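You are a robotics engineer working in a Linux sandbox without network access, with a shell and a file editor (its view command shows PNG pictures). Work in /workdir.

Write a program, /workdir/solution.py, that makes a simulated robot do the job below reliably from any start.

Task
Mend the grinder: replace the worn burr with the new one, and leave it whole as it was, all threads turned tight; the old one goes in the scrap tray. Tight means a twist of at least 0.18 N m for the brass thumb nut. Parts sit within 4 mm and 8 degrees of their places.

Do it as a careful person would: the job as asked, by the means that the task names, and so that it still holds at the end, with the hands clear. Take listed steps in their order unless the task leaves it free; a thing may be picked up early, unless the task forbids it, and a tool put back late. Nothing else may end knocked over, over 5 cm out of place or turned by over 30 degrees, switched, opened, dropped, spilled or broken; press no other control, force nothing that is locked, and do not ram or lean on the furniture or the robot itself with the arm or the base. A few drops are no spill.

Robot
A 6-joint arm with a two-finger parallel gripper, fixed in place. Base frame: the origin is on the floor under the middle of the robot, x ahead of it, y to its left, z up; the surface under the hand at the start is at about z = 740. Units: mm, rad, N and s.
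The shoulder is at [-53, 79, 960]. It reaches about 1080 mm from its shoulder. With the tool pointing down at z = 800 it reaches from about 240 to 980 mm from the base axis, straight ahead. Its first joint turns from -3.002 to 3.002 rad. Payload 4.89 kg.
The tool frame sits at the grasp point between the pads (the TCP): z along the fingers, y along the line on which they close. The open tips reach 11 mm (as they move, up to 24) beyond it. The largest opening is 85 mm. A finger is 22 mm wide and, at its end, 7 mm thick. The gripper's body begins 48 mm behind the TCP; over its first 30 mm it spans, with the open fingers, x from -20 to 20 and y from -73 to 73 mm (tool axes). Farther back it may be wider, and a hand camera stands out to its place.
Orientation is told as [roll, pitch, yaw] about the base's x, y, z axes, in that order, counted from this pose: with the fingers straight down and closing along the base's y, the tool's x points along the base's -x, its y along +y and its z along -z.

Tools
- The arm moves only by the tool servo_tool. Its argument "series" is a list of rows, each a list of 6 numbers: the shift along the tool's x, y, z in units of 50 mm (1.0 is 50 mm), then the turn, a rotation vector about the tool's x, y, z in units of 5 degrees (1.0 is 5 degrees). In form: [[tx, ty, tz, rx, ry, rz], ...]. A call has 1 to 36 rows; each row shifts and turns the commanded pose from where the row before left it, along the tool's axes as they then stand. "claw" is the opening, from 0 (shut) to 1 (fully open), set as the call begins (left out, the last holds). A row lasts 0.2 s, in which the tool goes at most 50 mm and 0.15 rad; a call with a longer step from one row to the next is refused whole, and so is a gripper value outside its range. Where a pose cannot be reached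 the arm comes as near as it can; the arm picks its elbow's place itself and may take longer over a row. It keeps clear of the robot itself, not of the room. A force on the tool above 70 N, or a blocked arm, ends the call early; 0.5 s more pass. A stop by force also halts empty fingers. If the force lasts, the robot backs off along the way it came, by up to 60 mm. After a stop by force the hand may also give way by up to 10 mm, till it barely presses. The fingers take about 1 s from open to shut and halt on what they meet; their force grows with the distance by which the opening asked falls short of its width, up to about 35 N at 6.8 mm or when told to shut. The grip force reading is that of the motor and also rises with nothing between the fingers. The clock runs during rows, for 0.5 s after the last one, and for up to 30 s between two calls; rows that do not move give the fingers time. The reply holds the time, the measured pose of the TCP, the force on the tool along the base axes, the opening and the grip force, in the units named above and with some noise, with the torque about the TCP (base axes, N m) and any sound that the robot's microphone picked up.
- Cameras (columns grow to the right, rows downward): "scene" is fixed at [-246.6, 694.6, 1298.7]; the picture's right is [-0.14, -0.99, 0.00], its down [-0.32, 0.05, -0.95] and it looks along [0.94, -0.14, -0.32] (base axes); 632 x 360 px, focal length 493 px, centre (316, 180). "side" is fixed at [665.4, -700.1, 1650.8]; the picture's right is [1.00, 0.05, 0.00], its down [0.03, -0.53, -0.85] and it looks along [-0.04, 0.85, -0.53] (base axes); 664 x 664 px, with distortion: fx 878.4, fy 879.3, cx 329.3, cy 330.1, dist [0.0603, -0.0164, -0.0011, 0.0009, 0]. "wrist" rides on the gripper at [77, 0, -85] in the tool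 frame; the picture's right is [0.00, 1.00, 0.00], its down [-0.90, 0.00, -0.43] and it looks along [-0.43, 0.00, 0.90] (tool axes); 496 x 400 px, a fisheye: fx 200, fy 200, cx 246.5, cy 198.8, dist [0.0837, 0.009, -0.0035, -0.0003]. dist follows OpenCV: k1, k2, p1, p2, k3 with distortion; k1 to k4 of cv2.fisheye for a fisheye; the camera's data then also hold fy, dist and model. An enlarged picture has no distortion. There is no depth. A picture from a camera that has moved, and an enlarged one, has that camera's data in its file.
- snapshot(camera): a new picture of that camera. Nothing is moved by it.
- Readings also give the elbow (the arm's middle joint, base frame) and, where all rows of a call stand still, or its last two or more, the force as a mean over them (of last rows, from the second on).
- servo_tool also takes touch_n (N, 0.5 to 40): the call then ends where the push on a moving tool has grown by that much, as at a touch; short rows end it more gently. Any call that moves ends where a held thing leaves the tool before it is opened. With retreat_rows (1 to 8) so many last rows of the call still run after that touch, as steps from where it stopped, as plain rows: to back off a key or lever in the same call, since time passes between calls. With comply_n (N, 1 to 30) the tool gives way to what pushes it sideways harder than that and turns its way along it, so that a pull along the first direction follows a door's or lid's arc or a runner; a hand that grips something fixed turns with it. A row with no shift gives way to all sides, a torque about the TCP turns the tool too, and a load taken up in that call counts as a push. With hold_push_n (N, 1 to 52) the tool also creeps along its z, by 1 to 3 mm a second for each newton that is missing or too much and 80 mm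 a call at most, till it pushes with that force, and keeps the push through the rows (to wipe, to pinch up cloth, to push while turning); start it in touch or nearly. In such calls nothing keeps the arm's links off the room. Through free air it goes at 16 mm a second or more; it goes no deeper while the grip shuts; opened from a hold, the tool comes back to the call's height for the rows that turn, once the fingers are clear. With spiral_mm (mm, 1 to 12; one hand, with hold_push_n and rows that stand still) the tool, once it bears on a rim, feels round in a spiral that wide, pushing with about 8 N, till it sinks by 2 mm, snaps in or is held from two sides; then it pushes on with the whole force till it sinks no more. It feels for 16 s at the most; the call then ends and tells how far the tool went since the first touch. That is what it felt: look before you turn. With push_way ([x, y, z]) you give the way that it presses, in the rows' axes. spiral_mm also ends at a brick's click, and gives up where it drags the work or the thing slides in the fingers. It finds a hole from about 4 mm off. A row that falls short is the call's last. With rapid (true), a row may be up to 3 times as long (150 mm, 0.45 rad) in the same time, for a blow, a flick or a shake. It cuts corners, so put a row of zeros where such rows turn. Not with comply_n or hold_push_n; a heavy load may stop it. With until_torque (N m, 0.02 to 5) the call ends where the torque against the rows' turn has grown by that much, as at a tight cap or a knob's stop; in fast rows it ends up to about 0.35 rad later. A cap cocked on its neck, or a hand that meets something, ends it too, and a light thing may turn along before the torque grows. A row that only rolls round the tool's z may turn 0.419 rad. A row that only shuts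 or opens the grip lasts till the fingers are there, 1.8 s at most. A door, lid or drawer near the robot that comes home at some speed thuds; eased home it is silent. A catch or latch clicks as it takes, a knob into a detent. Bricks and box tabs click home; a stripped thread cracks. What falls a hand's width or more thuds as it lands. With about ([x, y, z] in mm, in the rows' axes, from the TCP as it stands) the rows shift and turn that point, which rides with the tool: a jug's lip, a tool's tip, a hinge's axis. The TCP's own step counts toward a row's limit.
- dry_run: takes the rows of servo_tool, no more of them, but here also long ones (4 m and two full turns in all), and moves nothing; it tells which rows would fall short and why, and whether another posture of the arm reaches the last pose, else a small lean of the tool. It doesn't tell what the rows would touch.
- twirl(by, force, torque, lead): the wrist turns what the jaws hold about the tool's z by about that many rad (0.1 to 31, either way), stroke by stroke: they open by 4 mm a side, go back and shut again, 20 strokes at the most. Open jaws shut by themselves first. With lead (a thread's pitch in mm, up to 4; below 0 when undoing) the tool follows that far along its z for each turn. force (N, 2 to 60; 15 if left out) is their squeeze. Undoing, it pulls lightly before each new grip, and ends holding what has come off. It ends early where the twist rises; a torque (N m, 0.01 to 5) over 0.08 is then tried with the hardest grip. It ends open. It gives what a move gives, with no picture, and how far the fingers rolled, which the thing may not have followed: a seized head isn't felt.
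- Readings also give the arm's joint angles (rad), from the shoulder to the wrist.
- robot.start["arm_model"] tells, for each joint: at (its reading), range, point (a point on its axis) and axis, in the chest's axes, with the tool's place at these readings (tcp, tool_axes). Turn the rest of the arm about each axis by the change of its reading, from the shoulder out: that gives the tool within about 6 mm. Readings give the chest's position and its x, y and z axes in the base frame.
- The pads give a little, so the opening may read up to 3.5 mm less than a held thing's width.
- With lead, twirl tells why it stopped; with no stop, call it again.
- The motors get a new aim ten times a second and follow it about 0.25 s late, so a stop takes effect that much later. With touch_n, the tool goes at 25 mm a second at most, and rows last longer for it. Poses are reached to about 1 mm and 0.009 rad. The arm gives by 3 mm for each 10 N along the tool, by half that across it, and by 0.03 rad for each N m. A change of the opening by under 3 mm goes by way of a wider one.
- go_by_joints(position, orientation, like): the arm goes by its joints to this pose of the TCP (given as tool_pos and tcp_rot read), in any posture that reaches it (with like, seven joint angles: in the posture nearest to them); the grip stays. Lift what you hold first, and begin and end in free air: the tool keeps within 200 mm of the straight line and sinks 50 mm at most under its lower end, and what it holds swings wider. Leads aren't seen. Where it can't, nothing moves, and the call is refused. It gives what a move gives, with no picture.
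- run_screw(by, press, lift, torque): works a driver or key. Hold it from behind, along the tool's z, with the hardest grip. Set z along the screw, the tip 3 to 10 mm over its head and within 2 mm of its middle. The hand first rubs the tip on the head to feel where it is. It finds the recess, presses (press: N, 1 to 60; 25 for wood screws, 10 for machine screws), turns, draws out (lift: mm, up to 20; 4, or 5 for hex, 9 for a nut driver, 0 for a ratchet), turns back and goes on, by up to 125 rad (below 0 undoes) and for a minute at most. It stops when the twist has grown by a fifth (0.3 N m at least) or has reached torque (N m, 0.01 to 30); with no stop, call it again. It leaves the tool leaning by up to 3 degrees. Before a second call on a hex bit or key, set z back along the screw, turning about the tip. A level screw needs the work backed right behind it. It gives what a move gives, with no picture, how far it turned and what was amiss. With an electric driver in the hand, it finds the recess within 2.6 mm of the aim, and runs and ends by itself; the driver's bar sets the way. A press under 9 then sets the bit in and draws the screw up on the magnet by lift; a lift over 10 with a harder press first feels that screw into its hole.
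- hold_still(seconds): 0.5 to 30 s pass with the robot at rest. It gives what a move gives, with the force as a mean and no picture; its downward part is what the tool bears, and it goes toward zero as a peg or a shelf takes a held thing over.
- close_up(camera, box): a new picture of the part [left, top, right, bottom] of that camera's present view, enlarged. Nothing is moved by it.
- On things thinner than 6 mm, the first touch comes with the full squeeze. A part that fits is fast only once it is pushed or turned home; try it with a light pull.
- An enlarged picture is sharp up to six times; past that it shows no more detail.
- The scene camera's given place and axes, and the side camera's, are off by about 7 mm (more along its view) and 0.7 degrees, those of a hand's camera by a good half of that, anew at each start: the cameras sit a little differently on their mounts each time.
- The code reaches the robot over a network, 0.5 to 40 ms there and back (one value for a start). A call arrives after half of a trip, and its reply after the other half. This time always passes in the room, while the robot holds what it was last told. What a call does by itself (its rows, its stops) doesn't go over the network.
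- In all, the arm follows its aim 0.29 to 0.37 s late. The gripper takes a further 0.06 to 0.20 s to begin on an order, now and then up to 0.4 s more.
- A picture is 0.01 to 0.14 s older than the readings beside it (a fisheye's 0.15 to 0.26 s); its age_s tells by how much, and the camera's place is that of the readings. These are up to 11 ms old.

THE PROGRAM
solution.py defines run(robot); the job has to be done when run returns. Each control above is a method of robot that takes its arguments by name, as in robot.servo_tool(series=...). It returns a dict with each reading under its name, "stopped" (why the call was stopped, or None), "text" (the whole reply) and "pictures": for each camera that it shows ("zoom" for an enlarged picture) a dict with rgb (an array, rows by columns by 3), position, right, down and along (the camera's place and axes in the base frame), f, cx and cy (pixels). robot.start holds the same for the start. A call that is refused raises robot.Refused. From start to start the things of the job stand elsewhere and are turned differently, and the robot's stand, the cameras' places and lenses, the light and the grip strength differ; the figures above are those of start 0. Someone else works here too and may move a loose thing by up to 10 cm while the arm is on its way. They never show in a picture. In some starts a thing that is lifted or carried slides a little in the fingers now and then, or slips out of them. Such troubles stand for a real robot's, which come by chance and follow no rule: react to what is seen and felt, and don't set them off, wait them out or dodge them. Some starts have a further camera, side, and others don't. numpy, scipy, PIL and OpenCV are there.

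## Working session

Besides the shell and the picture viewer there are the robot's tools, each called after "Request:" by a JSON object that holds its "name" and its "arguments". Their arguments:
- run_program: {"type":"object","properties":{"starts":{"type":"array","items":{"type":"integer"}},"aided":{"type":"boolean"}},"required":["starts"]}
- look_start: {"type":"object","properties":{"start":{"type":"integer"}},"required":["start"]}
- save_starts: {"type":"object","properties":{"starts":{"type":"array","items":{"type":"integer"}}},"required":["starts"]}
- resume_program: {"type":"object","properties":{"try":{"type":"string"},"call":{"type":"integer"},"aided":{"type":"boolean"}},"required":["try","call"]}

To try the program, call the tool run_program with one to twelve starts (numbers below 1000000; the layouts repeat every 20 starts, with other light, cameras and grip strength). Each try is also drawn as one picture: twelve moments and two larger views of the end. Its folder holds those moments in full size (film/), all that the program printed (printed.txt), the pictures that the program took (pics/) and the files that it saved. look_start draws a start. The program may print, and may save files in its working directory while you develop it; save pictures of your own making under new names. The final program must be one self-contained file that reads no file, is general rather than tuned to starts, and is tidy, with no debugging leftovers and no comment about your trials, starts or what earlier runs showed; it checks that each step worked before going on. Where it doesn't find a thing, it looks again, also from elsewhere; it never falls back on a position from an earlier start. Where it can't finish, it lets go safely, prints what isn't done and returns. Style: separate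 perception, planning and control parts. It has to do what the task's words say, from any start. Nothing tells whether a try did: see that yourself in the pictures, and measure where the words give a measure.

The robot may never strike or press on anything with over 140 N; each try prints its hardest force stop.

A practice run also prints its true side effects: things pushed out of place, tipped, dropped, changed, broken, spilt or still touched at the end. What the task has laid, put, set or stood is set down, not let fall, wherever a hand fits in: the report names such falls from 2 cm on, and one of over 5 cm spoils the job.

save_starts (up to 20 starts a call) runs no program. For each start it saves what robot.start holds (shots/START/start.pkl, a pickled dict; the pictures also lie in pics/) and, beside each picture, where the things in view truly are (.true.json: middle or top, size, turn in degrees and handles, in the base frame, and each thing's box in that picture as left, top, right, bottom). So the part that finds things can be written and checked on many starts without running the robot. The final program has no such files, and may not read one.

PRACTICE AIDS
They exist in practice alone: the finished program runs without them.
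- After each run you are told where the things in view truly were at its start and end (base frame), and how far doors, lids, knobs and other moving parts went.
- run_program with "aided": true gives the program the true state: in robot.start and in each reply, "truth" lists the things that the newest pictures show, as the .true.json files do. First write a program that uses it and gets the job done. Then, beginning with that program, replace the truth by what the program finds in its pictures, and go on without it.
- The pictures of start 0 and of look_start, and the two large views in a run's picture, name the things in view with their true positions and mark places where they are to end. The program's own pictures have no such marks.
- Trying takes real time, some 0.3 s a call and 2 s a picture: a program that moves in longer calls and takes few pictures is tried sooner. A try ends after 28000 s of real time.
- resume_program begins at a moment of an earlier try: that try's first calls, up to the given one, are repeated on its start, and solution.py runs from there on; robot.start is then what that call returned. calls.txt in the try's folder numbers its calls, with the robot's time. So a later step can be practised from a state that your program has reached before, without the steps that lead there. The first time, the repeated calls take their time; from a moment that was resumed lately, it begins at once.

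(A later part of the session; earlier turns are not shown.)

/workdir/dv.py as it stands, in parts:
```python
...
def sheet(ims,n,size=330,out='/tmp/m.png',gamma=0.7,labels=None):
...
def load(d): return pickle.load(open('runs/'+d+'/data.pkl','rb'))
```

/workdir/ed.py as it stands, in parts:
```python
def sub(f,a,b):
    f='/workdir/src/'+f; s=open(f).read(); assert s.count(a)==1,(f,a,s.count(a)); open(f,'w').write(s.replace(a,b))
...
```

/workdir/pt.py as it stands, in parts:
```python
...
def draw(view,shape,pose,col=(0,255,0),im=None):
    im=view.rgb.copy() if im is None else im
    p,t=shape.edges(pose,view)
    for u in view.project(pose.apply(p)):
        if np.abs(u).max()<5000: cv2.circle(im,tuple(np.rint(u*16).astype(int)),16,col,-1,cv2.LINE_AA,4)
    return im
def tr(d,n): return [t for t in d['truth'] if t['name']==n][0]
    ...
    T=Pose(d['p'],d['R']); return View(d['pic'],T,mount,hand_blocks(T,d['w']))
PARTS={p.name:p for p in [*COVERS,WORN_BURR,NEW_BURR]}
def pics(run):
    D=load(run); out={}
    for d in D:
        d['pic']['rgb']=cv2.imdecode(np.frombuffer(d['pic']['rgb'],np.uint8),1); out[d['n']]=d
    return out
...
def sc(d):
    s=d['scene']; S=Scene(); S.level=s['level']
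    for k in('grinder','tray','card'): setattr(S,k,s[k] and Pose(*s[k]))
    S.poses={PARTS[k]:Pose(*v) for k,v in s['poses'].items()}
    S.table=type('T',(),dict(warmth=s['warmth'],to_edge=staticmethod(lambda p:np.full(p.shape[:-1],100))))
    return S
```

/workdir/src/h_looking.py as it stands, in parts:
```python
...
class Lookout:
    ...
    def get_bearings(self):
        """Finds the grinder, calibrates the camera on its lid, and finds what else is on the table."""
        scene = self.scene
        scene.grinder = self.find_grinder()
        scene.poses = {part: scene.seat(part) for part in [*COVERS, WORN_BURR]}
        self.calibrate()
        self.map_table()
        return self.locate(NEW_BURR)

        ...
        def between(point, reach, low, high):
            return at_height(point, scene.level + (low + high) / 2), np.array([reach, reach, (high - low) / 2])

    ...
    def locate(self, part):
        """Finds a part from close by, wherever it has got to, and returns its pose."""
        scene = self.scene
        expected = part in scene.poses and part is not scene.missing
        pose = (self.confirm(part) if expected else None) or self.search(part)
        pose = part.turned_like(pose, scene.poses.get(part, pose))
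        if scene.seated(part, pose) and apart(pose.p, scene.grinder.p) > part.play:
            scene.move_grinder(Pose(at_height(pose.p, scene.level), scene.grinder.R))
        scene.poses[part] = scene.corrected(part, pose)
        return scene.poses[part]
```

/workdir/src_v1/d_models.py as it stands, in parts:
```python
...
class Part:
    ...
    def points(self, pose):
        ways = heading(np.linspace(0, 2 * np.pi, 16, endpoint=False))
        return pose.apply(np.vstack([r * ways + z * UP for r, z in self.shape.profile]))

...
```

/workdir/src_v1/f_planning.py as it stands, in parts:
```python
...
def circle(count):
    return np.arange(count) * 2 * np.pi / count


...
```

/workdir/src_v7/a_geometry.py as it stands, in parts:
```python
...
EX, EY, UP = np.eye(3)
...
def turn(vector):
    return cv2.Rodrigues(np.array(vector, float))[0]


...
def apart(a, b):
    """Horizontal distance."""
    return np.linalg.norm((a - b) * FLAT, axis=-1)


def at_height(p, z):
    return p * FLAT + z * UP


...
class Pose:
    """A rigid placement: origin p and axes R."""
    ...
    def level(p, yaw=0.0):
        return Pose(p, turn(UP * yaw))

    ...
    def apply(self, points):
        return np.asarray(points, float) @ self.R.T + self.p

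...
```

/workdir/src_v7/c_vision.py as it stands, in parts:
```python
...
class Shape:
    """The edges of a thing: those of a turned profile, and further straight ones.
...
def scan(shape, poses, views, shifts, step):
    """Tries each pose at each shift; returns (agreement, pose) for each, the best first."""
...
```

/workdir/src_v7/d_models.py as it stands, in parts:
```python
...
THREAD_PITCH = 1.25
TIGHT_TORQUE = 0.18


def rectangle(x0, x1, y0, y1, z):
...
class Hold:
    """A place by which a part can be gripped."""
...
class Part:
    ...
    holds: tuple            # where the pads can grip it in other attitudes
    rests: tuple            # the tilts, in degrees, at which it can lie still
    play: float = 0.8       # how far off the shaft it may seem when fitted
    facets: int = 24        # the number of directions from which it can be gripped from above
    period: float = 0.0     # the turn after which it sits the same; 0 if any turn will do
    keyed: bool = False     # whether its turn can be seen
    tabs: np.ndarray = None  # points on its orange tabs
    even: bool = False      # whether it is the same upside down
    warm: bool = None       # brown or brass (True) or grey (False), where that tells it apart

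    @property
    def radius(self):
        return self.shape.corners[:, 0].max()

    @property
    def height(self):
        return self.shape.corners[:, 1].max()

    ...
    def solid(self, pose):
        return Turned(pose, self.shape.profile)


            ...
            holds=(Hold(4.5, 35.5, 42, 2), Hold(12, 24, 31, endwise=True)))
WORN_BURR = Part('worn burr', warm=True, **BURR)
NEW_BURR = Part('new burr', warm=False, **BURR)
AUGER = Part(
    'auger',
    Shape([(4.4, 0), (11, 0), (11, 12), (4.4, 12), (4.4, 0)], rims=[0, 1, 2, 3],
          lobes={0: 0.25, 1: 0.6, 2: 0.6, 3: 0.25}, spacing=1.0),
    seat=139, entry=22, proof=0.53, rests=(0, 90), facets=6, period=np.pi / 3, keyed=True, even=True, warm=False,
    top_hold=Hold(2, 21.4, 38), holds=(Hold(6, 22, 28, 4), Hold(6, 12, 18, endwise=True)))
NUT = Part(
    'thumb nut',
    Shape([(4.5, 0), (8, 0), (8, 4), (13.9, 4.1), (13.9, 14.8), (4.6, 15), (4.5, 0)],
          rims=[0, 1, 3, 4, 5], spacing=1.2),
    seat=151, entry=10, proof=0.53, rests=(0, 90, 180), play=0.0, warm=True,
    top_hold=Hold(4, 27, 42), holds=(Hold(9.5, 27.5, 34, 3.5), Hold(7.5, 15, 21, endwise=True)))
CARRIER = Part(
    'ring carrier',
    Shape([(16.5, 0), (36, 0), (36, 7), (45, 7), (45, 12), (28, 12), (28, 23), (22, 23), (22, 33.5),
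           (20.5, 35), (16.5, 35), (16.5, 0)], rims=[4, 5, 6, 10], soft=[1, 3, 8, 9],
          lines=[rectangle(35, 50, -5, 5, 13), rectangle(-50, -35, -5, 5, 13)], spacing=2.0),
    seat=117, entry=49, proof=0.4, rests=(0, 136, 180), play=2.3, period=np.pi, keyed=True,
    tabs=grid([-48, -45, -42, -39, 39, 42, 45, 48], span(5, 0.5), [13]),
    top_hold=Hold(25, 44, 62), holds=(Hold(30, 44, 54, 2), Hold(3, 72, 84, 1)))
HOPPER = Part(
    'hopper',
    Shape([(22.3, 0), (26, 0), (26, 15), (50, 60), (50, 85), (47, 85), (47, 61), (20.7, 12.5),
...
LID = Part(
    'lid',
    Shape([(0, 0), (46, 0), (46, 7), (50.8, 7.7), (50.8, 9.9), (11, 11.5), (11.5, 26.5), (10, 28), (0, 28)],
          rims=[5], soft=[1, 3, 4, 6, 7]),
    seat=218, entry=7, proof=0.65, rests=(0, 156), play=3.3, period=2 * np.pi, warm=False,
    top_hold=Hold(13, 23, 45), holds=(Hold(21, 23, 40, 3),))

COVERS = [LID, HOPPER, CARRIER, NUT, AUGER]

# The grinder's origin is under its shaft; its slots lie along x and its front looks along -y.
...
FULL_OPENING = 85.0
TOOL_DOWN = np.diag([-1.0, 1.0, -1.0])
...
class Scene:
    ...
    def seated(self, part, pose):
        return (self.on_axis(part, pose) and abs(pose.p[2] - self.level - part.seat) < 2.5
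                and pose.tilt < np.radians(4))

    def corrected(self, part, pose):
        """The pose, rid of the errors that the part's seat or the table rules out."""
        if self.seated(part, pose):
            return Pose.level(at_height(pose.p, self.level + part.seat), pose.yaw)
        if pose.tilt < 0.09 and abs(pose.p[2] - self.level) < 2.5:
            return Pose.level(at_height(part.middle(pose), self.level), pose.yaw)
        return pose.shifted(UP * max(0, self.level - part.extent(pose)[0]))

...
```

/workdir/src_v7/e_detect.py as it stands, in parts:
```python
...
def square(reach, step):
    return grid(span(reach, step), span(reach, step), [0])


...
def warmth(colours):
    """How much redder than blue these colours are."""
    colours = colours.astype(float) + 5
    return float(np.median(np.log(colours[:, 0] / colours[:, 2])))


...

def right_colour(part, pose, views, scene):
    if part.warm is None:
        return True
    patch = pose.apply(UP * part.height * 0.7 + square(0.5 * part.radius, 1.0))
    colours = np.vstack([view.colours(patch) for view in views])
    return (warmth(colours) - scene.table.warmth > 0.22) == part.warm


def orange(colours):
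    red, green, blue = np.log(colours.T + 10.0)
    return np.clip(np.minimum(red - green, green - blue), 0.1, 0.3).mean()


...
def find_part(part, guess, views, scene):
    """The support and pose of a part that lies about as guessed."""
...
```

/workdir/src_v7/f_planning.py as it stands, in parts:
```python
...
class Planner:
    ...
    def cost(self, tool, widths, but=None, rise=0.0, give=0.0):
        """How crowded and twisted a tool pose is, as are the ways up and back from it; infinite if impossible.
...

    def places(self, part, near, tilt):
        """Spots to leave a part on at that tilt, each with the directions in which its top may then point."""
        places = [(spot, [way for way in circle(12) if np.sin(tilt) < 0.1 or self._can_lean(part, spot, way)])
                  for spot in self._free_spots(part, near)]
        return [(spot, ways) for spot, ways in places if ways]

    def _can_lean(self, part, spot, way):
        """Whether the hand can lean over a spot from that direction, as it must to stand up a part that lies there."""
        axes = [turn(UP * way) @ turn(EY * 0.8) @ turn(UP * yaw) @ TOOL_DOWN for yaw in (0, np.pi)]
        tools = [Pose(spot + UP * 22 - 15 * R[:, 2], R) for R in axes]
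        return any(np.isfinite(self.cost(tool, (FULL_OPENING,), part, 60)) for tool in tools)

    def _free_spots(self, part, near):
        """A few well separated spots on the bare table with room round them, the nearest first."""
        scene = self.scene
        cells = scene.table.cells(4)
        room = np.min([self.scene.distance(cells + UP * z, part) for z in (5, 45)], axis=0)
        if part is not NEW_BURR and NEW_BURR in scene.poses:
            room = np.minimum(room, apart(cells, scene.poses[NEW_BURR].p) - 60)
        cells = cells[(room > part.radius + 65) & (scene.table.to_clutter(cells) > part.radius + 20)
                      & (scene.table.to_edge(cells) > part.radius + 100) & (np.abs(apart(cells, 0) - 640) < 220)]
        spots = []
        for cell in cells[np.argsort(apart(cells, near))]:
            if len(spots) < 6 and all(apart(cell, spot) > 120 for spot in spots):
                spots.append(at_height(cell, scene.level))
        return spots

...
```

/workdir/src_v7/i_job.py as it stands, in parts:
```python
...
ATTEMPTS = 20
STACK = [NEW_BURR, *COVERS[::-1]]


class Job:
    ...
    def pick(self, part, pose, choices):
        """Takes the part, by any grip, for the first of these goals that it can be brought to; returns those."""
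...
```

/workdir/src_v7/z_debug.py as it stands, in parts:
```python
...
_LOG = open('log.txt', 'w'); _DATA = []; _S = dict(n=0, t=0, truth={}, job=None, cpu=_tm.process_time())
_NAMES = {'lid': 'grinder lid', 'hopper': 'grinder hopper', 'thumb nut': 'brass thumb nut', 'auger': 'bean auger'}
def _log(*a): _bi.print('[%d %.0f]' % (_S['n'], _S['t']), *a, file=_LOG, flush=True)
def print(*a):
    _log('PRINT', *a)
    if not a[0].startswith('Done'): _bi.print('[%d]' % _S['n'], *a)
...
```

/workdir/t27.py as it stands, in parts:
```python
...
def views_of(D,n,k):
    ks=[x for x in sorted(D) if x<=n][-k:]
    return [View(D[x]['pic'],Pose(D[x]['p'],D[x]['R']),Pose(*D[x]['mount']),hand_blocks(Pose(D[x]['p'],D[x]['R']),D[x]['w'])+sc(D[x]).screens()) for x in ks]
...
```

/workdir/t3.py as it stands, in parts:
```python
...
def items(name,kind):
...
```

View /tmp/m.png

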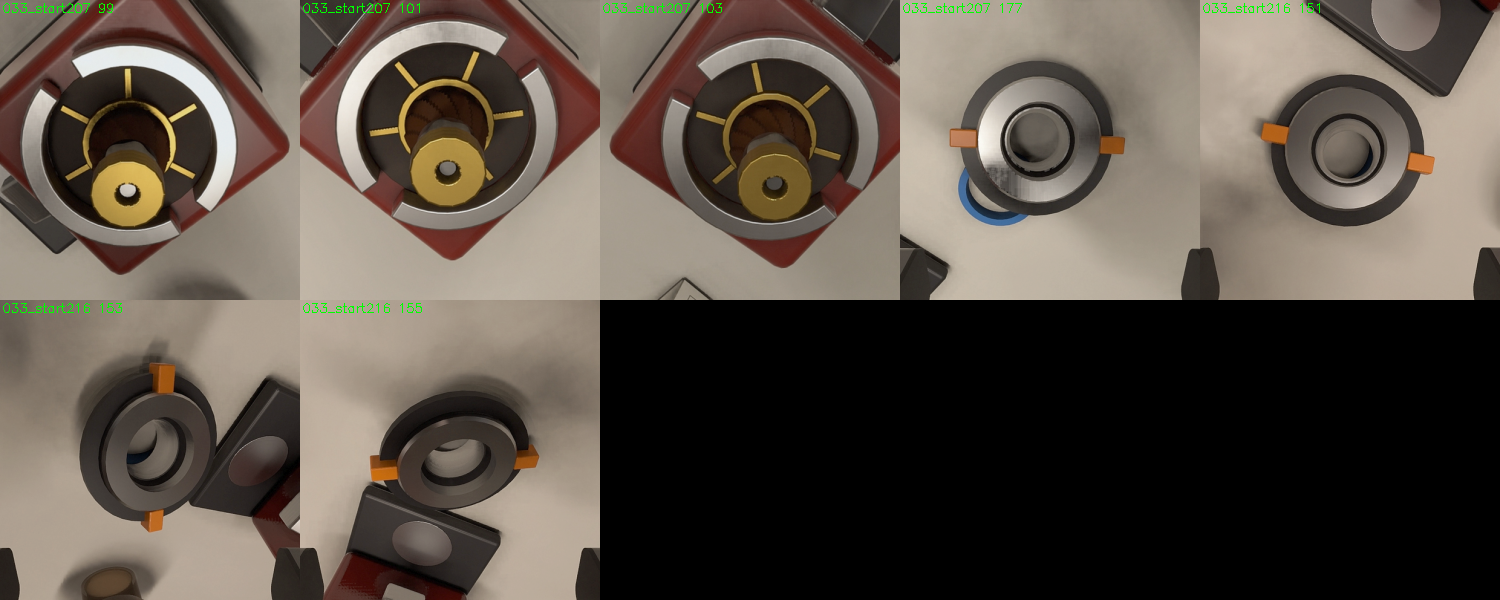

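```bash
cd /workdir && python3 - <<'E'
from ed import *
import re
sub('d_models.py',"    warm: bool = None       # brown or brass (True) or grey (False), where that tells it apart\n","    tint: tuple = None      # the limits of its warmth over the table's, where that tells it apart\n")
s=open('src/d_models.py').read().replace('warm=True','tint=WARM').replace('warm=False','tint=GREY'); open('src/d_models.py','w').write(s)
sub('d_models.py',"TIGHT_TORQUE = 0.18\n","TIGHT_TORQUE = 0.18\nWARM, GREY, BLUE = (0.22, np.inf), (-np.inf, 0.22), (-np.inf, -0.3)\n")
sub('d_models.py',"seat=117, entry=49, proof=0.4,","seat=117, entry=49, proof=0.47,")
sub('d_models.py',"HOPPER = Part(\n","""GASKET = Part(
    'gasket',
    Shape([(22.4, 0), (27.8, 0), (27.8, 11), (22.4, 11), (22.4, 0)], rims=[0, 1, 2, 3], spacing=1.5),
    seat=129, entry=23, proof=0.4, rests=(0, 90), play=2.6, period=2 * np.pi, even=True, tint=BLUE,
    top_hold=Hold(3, 55, 68), holds=(Hold(5.5, 55, 66, 2), Hold(5.5, 11, 18, endwise=True)))
HOPPER = Part(
""")
sub('d_models.py',"COVERS = [LID, HOPPER, CARRIER, NUT, AUGER]\n","""# In the order of taking off, and of fitting. The gasket rides on the carrier, unless that is upset.
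COVERS = [LID, HOPPER, CARRIER, NUT, AUGER]
STACK = [NEW_BURR, AUGER, NUT, CARRIER, GASKET, HOPPER, LID]
""")
sub('i_job.py',"STACK = [NEW_BURR, *COVERS[::-1]]\n","")
between('e_detect.py','def right_colour','def orange','''def right_colour(part, pose, views, scene):
    if part.tint is None:
        return True
    colours = np.vstack([view.colours(part.solid(pose).points(3)) for view in views])
    return part.tint[0] < warmth(colours) - scene.table.warmth < part.tint[1]


''')
sub('h_looking.py','''        scene = self.scene
        expected = part in scene.poses and part is not scene.missing
''','''        scene = self.scene
        if part is GASKET:
            scene.poses.setdefault(GASKET, scene.seat(GASKET))
        expected = part in scene.poses and part is not scene.missing
''')
sub('h_looking.py','''        scene.poses[part] = scene.corrected(part, pose)
        return scene.poses[part]
''','''        if part is CARRIER and pose.tilt > np.pi / 2:
            scene.poses.setdefault(GASKET, Pose(at_height(pose.apply(UP * CARRIER.height), scene.level)))
        scene.poses[part] = scene.corrected(part, pose)
        return scene.poses[part]
''')
between('f_planning.py','    def places(self','    def _free_spots','''    def places(self, part, near, tilt):
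        """Spots to leave a part on at that tilt, each with the directions in which it may then point."""
        lean = 0.8 if np.sin(tilt) > 0.1 else 0.0
        places = [(spot, [way for way in circle(12) if self._can_return(part, spot, way, lean)])
                  for spot in self._free_spots(part, near)]
        return [(spot, ways) for spot, ways in places if ways]

    def _can_return(self, part, spot, way, lean):
        """Whether the hand can come down on a spot, leaning from that direction as it must to stand a part up."""
        axes = [turn(UP * way) @ turn(EY * lean) @ turn(UP * yaw) @ TOOL_DOWN for yaw in (0, np.pi)]
        tools = [Pose(spot + UP * 22 - 15 * R[:, 2], R) for R in axes]
        return any(np.isfinite(self.cost(tool, (FULL_OPENING,), part, 60)) for tool in tools)

''')
sub('f_planning.py','"""A few well separated spots on the bare table with room round them, the nearest first."""','"""A few spots on the bare table with room round them, apart from each other and from near, the nearest first."""')
sub('f_planning.py','all(apart(cell, spot) > 120 for spot in spots)','all(apart(cell, spot) > 120 for spot in [near, *spots])')
sub('f_planning.py','"""A few spots on the bare table with room round them, apart from each other and from near, the nearest first."""','"""A few well separated spots with room round them on the bare table, near a point but not at it."""')
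sub('z_debug.py',"'auger': 'bean auger'}","'auger': 'bean auger', 'gasket': 'hopper gasket'}")
E
sed -i 's/PARTS={p.name:p for p in \[\*COVERS,WORN_BURR,NEW_BURR\]}/PARTS={p.name:p for p in [*STACK,WORN_BURR]}/' pt.py
cat > t41.py <<'E'
from t27 import *
import collections
W=collections.defaultdict(list); G=[]
for run in sorted(os.listdir('runs')):
    if not re.match(sys.argv[1],run) or not os.path.exists('runs/%s/data.pkl'%run): continue
    D=pics(run)
    for l in open('runs/%s/log.txt'%run):
        m=re.match(r'\[(\d+) \d+\] FIND_(PART|ANYHOW) (.*?) v(\d) .*?q (\S+) (?:G\[.*?\] )?\[(.*?)\] yaw (\S+) tilt (\S+) ERR \[(.*?)\]',l)
        if not m: continue
        n=int(m[1]); part=PARTS[m[3]]; V=views_of(D,n,int(m[4])); S=sc(D[n]); err=np.linalg.norm(np.array(m[9].split(),float))
        if float(m[8])>5 or err>4: continue
        pose=Pose.level(np.array(m[6].split(),float))
        w=lambda part,pose: warmth(np.vstack([v.colours(part.solid(pose).points(3)) for v in V]))-S.table.warmth
        if part.tint: W[part.name].append(w(part,pose))
        if part is HOPPER: W['hopper as lid'].append(w(LID,Pose(pose.p+UP*92,np.diag([1.,-1,-1]))))
        if part is CARRIER and S.seated(part,pose) and m[2]=='PART':
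            q,g=find_part(GASKET,S.seat(GASKET),V,S); t=tr(D[n],'hopper gasket') if any(t['name']=='hopper gasket' for t in D[n]['truth']) else None
            on=t is not None and t['centre'][2]>860
            G.append((q,w(GASKET,S.seat(GASKET)),g is not None and S.seated(GASKET,g),on,run[-3:],n))
for k,v in W.items(): print(k,len(v),np.percentile(v,[0,5,50,95,100]))
on=[g for g in G if g[3]]; print('gasket on',len(on),'q',np.percentile([g[0] for g in on],[0,5,50]),'w',np.percentile([g[1] for g in on],[0,50,95,100]),'not seated',[g for g in on if not g[2]]); print('off',[g for g in G if not g[3]][:4])
E
python3 t41.py '03[03]' > /tmp/a.txt 2>&1 & python3 t41.py '03[12]'; wait; cat /tmp/a.txt
```

```text
new burr 76 [-0.01 -0.01  0.01  0.04  0.05]
lid 94 [-0.06 -0.04 -0.02  0.01  0.02]
hopper as lid 94 [0.32 0.34 0.37 0.39 0.4 ]
thumb nut 183 [0.9  0.93 0.96 0.99 1.02]
auger 102 [0.03 0.03 0.05 0.08 0.1 ]
worn burr 49 [0.54 0.57 0.69 0.75 0.76]
gasket on 47 q [0.   0.5  0.58] w [-0.84 -0.76 -0.41 -0.15] not seated [(0.0, -0.7983617628249897, False, True, '183', 153)]
off []
new burr 94 [-0.01 -0.01  0.01  0.08  0.11]
lid 110 [-0.04 -0.03 -0.02  0.04  0.07]
hopper as lid 134 [0.33 0.34 0.36 0.42 0.46]
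thumb nut 186 [0.87 0.93 0.96 1.01 1.03]
auger 107 [0.02 0.03 0.05 0.14 0.15]
worn burr 53 [0.5  0.58 0.69 0.74 0.81]
gasket on 45 q [0.42 0.53 0.59] w [-0.83 -0.76 -0.44 -0.31] not seated []
off [(0.0, 0.0027359798188747175, False, False, '207', 505), (0.0, 0.0027359798188747175, False, False, '207', 533), (0.0, 0.0027359798188747175, False, False, '207', 562), (0.0, -0.0019043997376274602, False, False, '207', 590)]
```

```bash
cd /workdir && cat > t42.py <<'E'
from t27 import *
C=[]
for run in sorted(os.listdir('runs')):
    if not re.match('03[0-3]',run) or not os.path.exists('runs/%s/data.pkl'%run): continue
    D=pics(run)
    for l in open('runs/%s/log.txt'%run):
        m=re.match(r'\[(\d+) \d+\] FIND_PART ring carrier v(\d) q (\S+) \[(.*?)\] yaw (\S+)',l)
        if not m or float(m[3])<0.5: continue
        n=int(m[1]); S=sc(D[n]); p=np.array(m[4].split(),float); t=[t for t in D[n]['truth'] if t['name']=='hopper gasket']
        if p[2]<840 or not t or t[0]['centre'][2]<860: continue
        C.append((run[-3:],n,[D[x] for x in sorted(D) if x<=n][-2:],p))
pickle.dump(C,open('/tmp/gask.pkl','wb'))
E
python3 t42.py; cat > t43.py <<'E'
from t27 import *
C=pickle.load(open('/tmp/gask.pkl','rb')); R=[]
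for run,n,ds,p in C:
    D={d['n']:d for d in ds}; V=views_of(D,n,2); S=sc(ds[-1]); g=S.seat(GASKET)
    s=scan(GASKET.shape,[g],V,square(12,1.),1.)[0][1]
    q,pose=find_part(GASKET,g,V,S)
    w=warmth(np.vstack([v.colours(GASKET.solid(pose or g).points(3)) for v in V]))-S.table.warmth
    R.append((q,w,apart(s.p,p),pose and apart(pose.p,p),pose and S.seated(GASKET,pose),run,n,V,pose or s))
R.sort(key=lambda r:r[0]); pick=R[:2]+sorted(R,key=lambda r:-r[1])[:2]
for r in R[:5]+pick[2:]: print(np.round(r[:3],2),r[3:7])
print('scan err',np.percentile([r[2] for r in R],[50,90,100]),'all seated',all(r[4] for r in R))
sheet([draw(r[7][0],GASKET.shape,r[8]) for r in pick],4,size=375,labels=[r[5] for r in pick],gamma=0.8)
E
python3 t43.py
```

```text
[ 0.   -0.8   8.73] (None, None, '183', 153)
[ 0.42 -0.76  0.25] (np.float64(0.2193810350195897), np.True_, '216', 80)
[ 0.49 -0.74  0.12] (np.float64(0.3336421121364485), np.True_, '194', 82)
[ 0.5  -0.79  0.39] (np.float64(0.3007084672280016), np.True_, '164', 287)
[ 0.51 -0.7   0.42] (np.float64(0.24478703804127694), np.True_, '171', 82)
[ 0.6  -0.68  0.56] (np.float64(0.2895218824633917), np.True_, '205', 358)
[ 0.65 -0.69  0.21] (np.float64(0.2719065028207694), np.True_, '202', 387)
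scan err [0.33 0.79 8.73] all seated False
```

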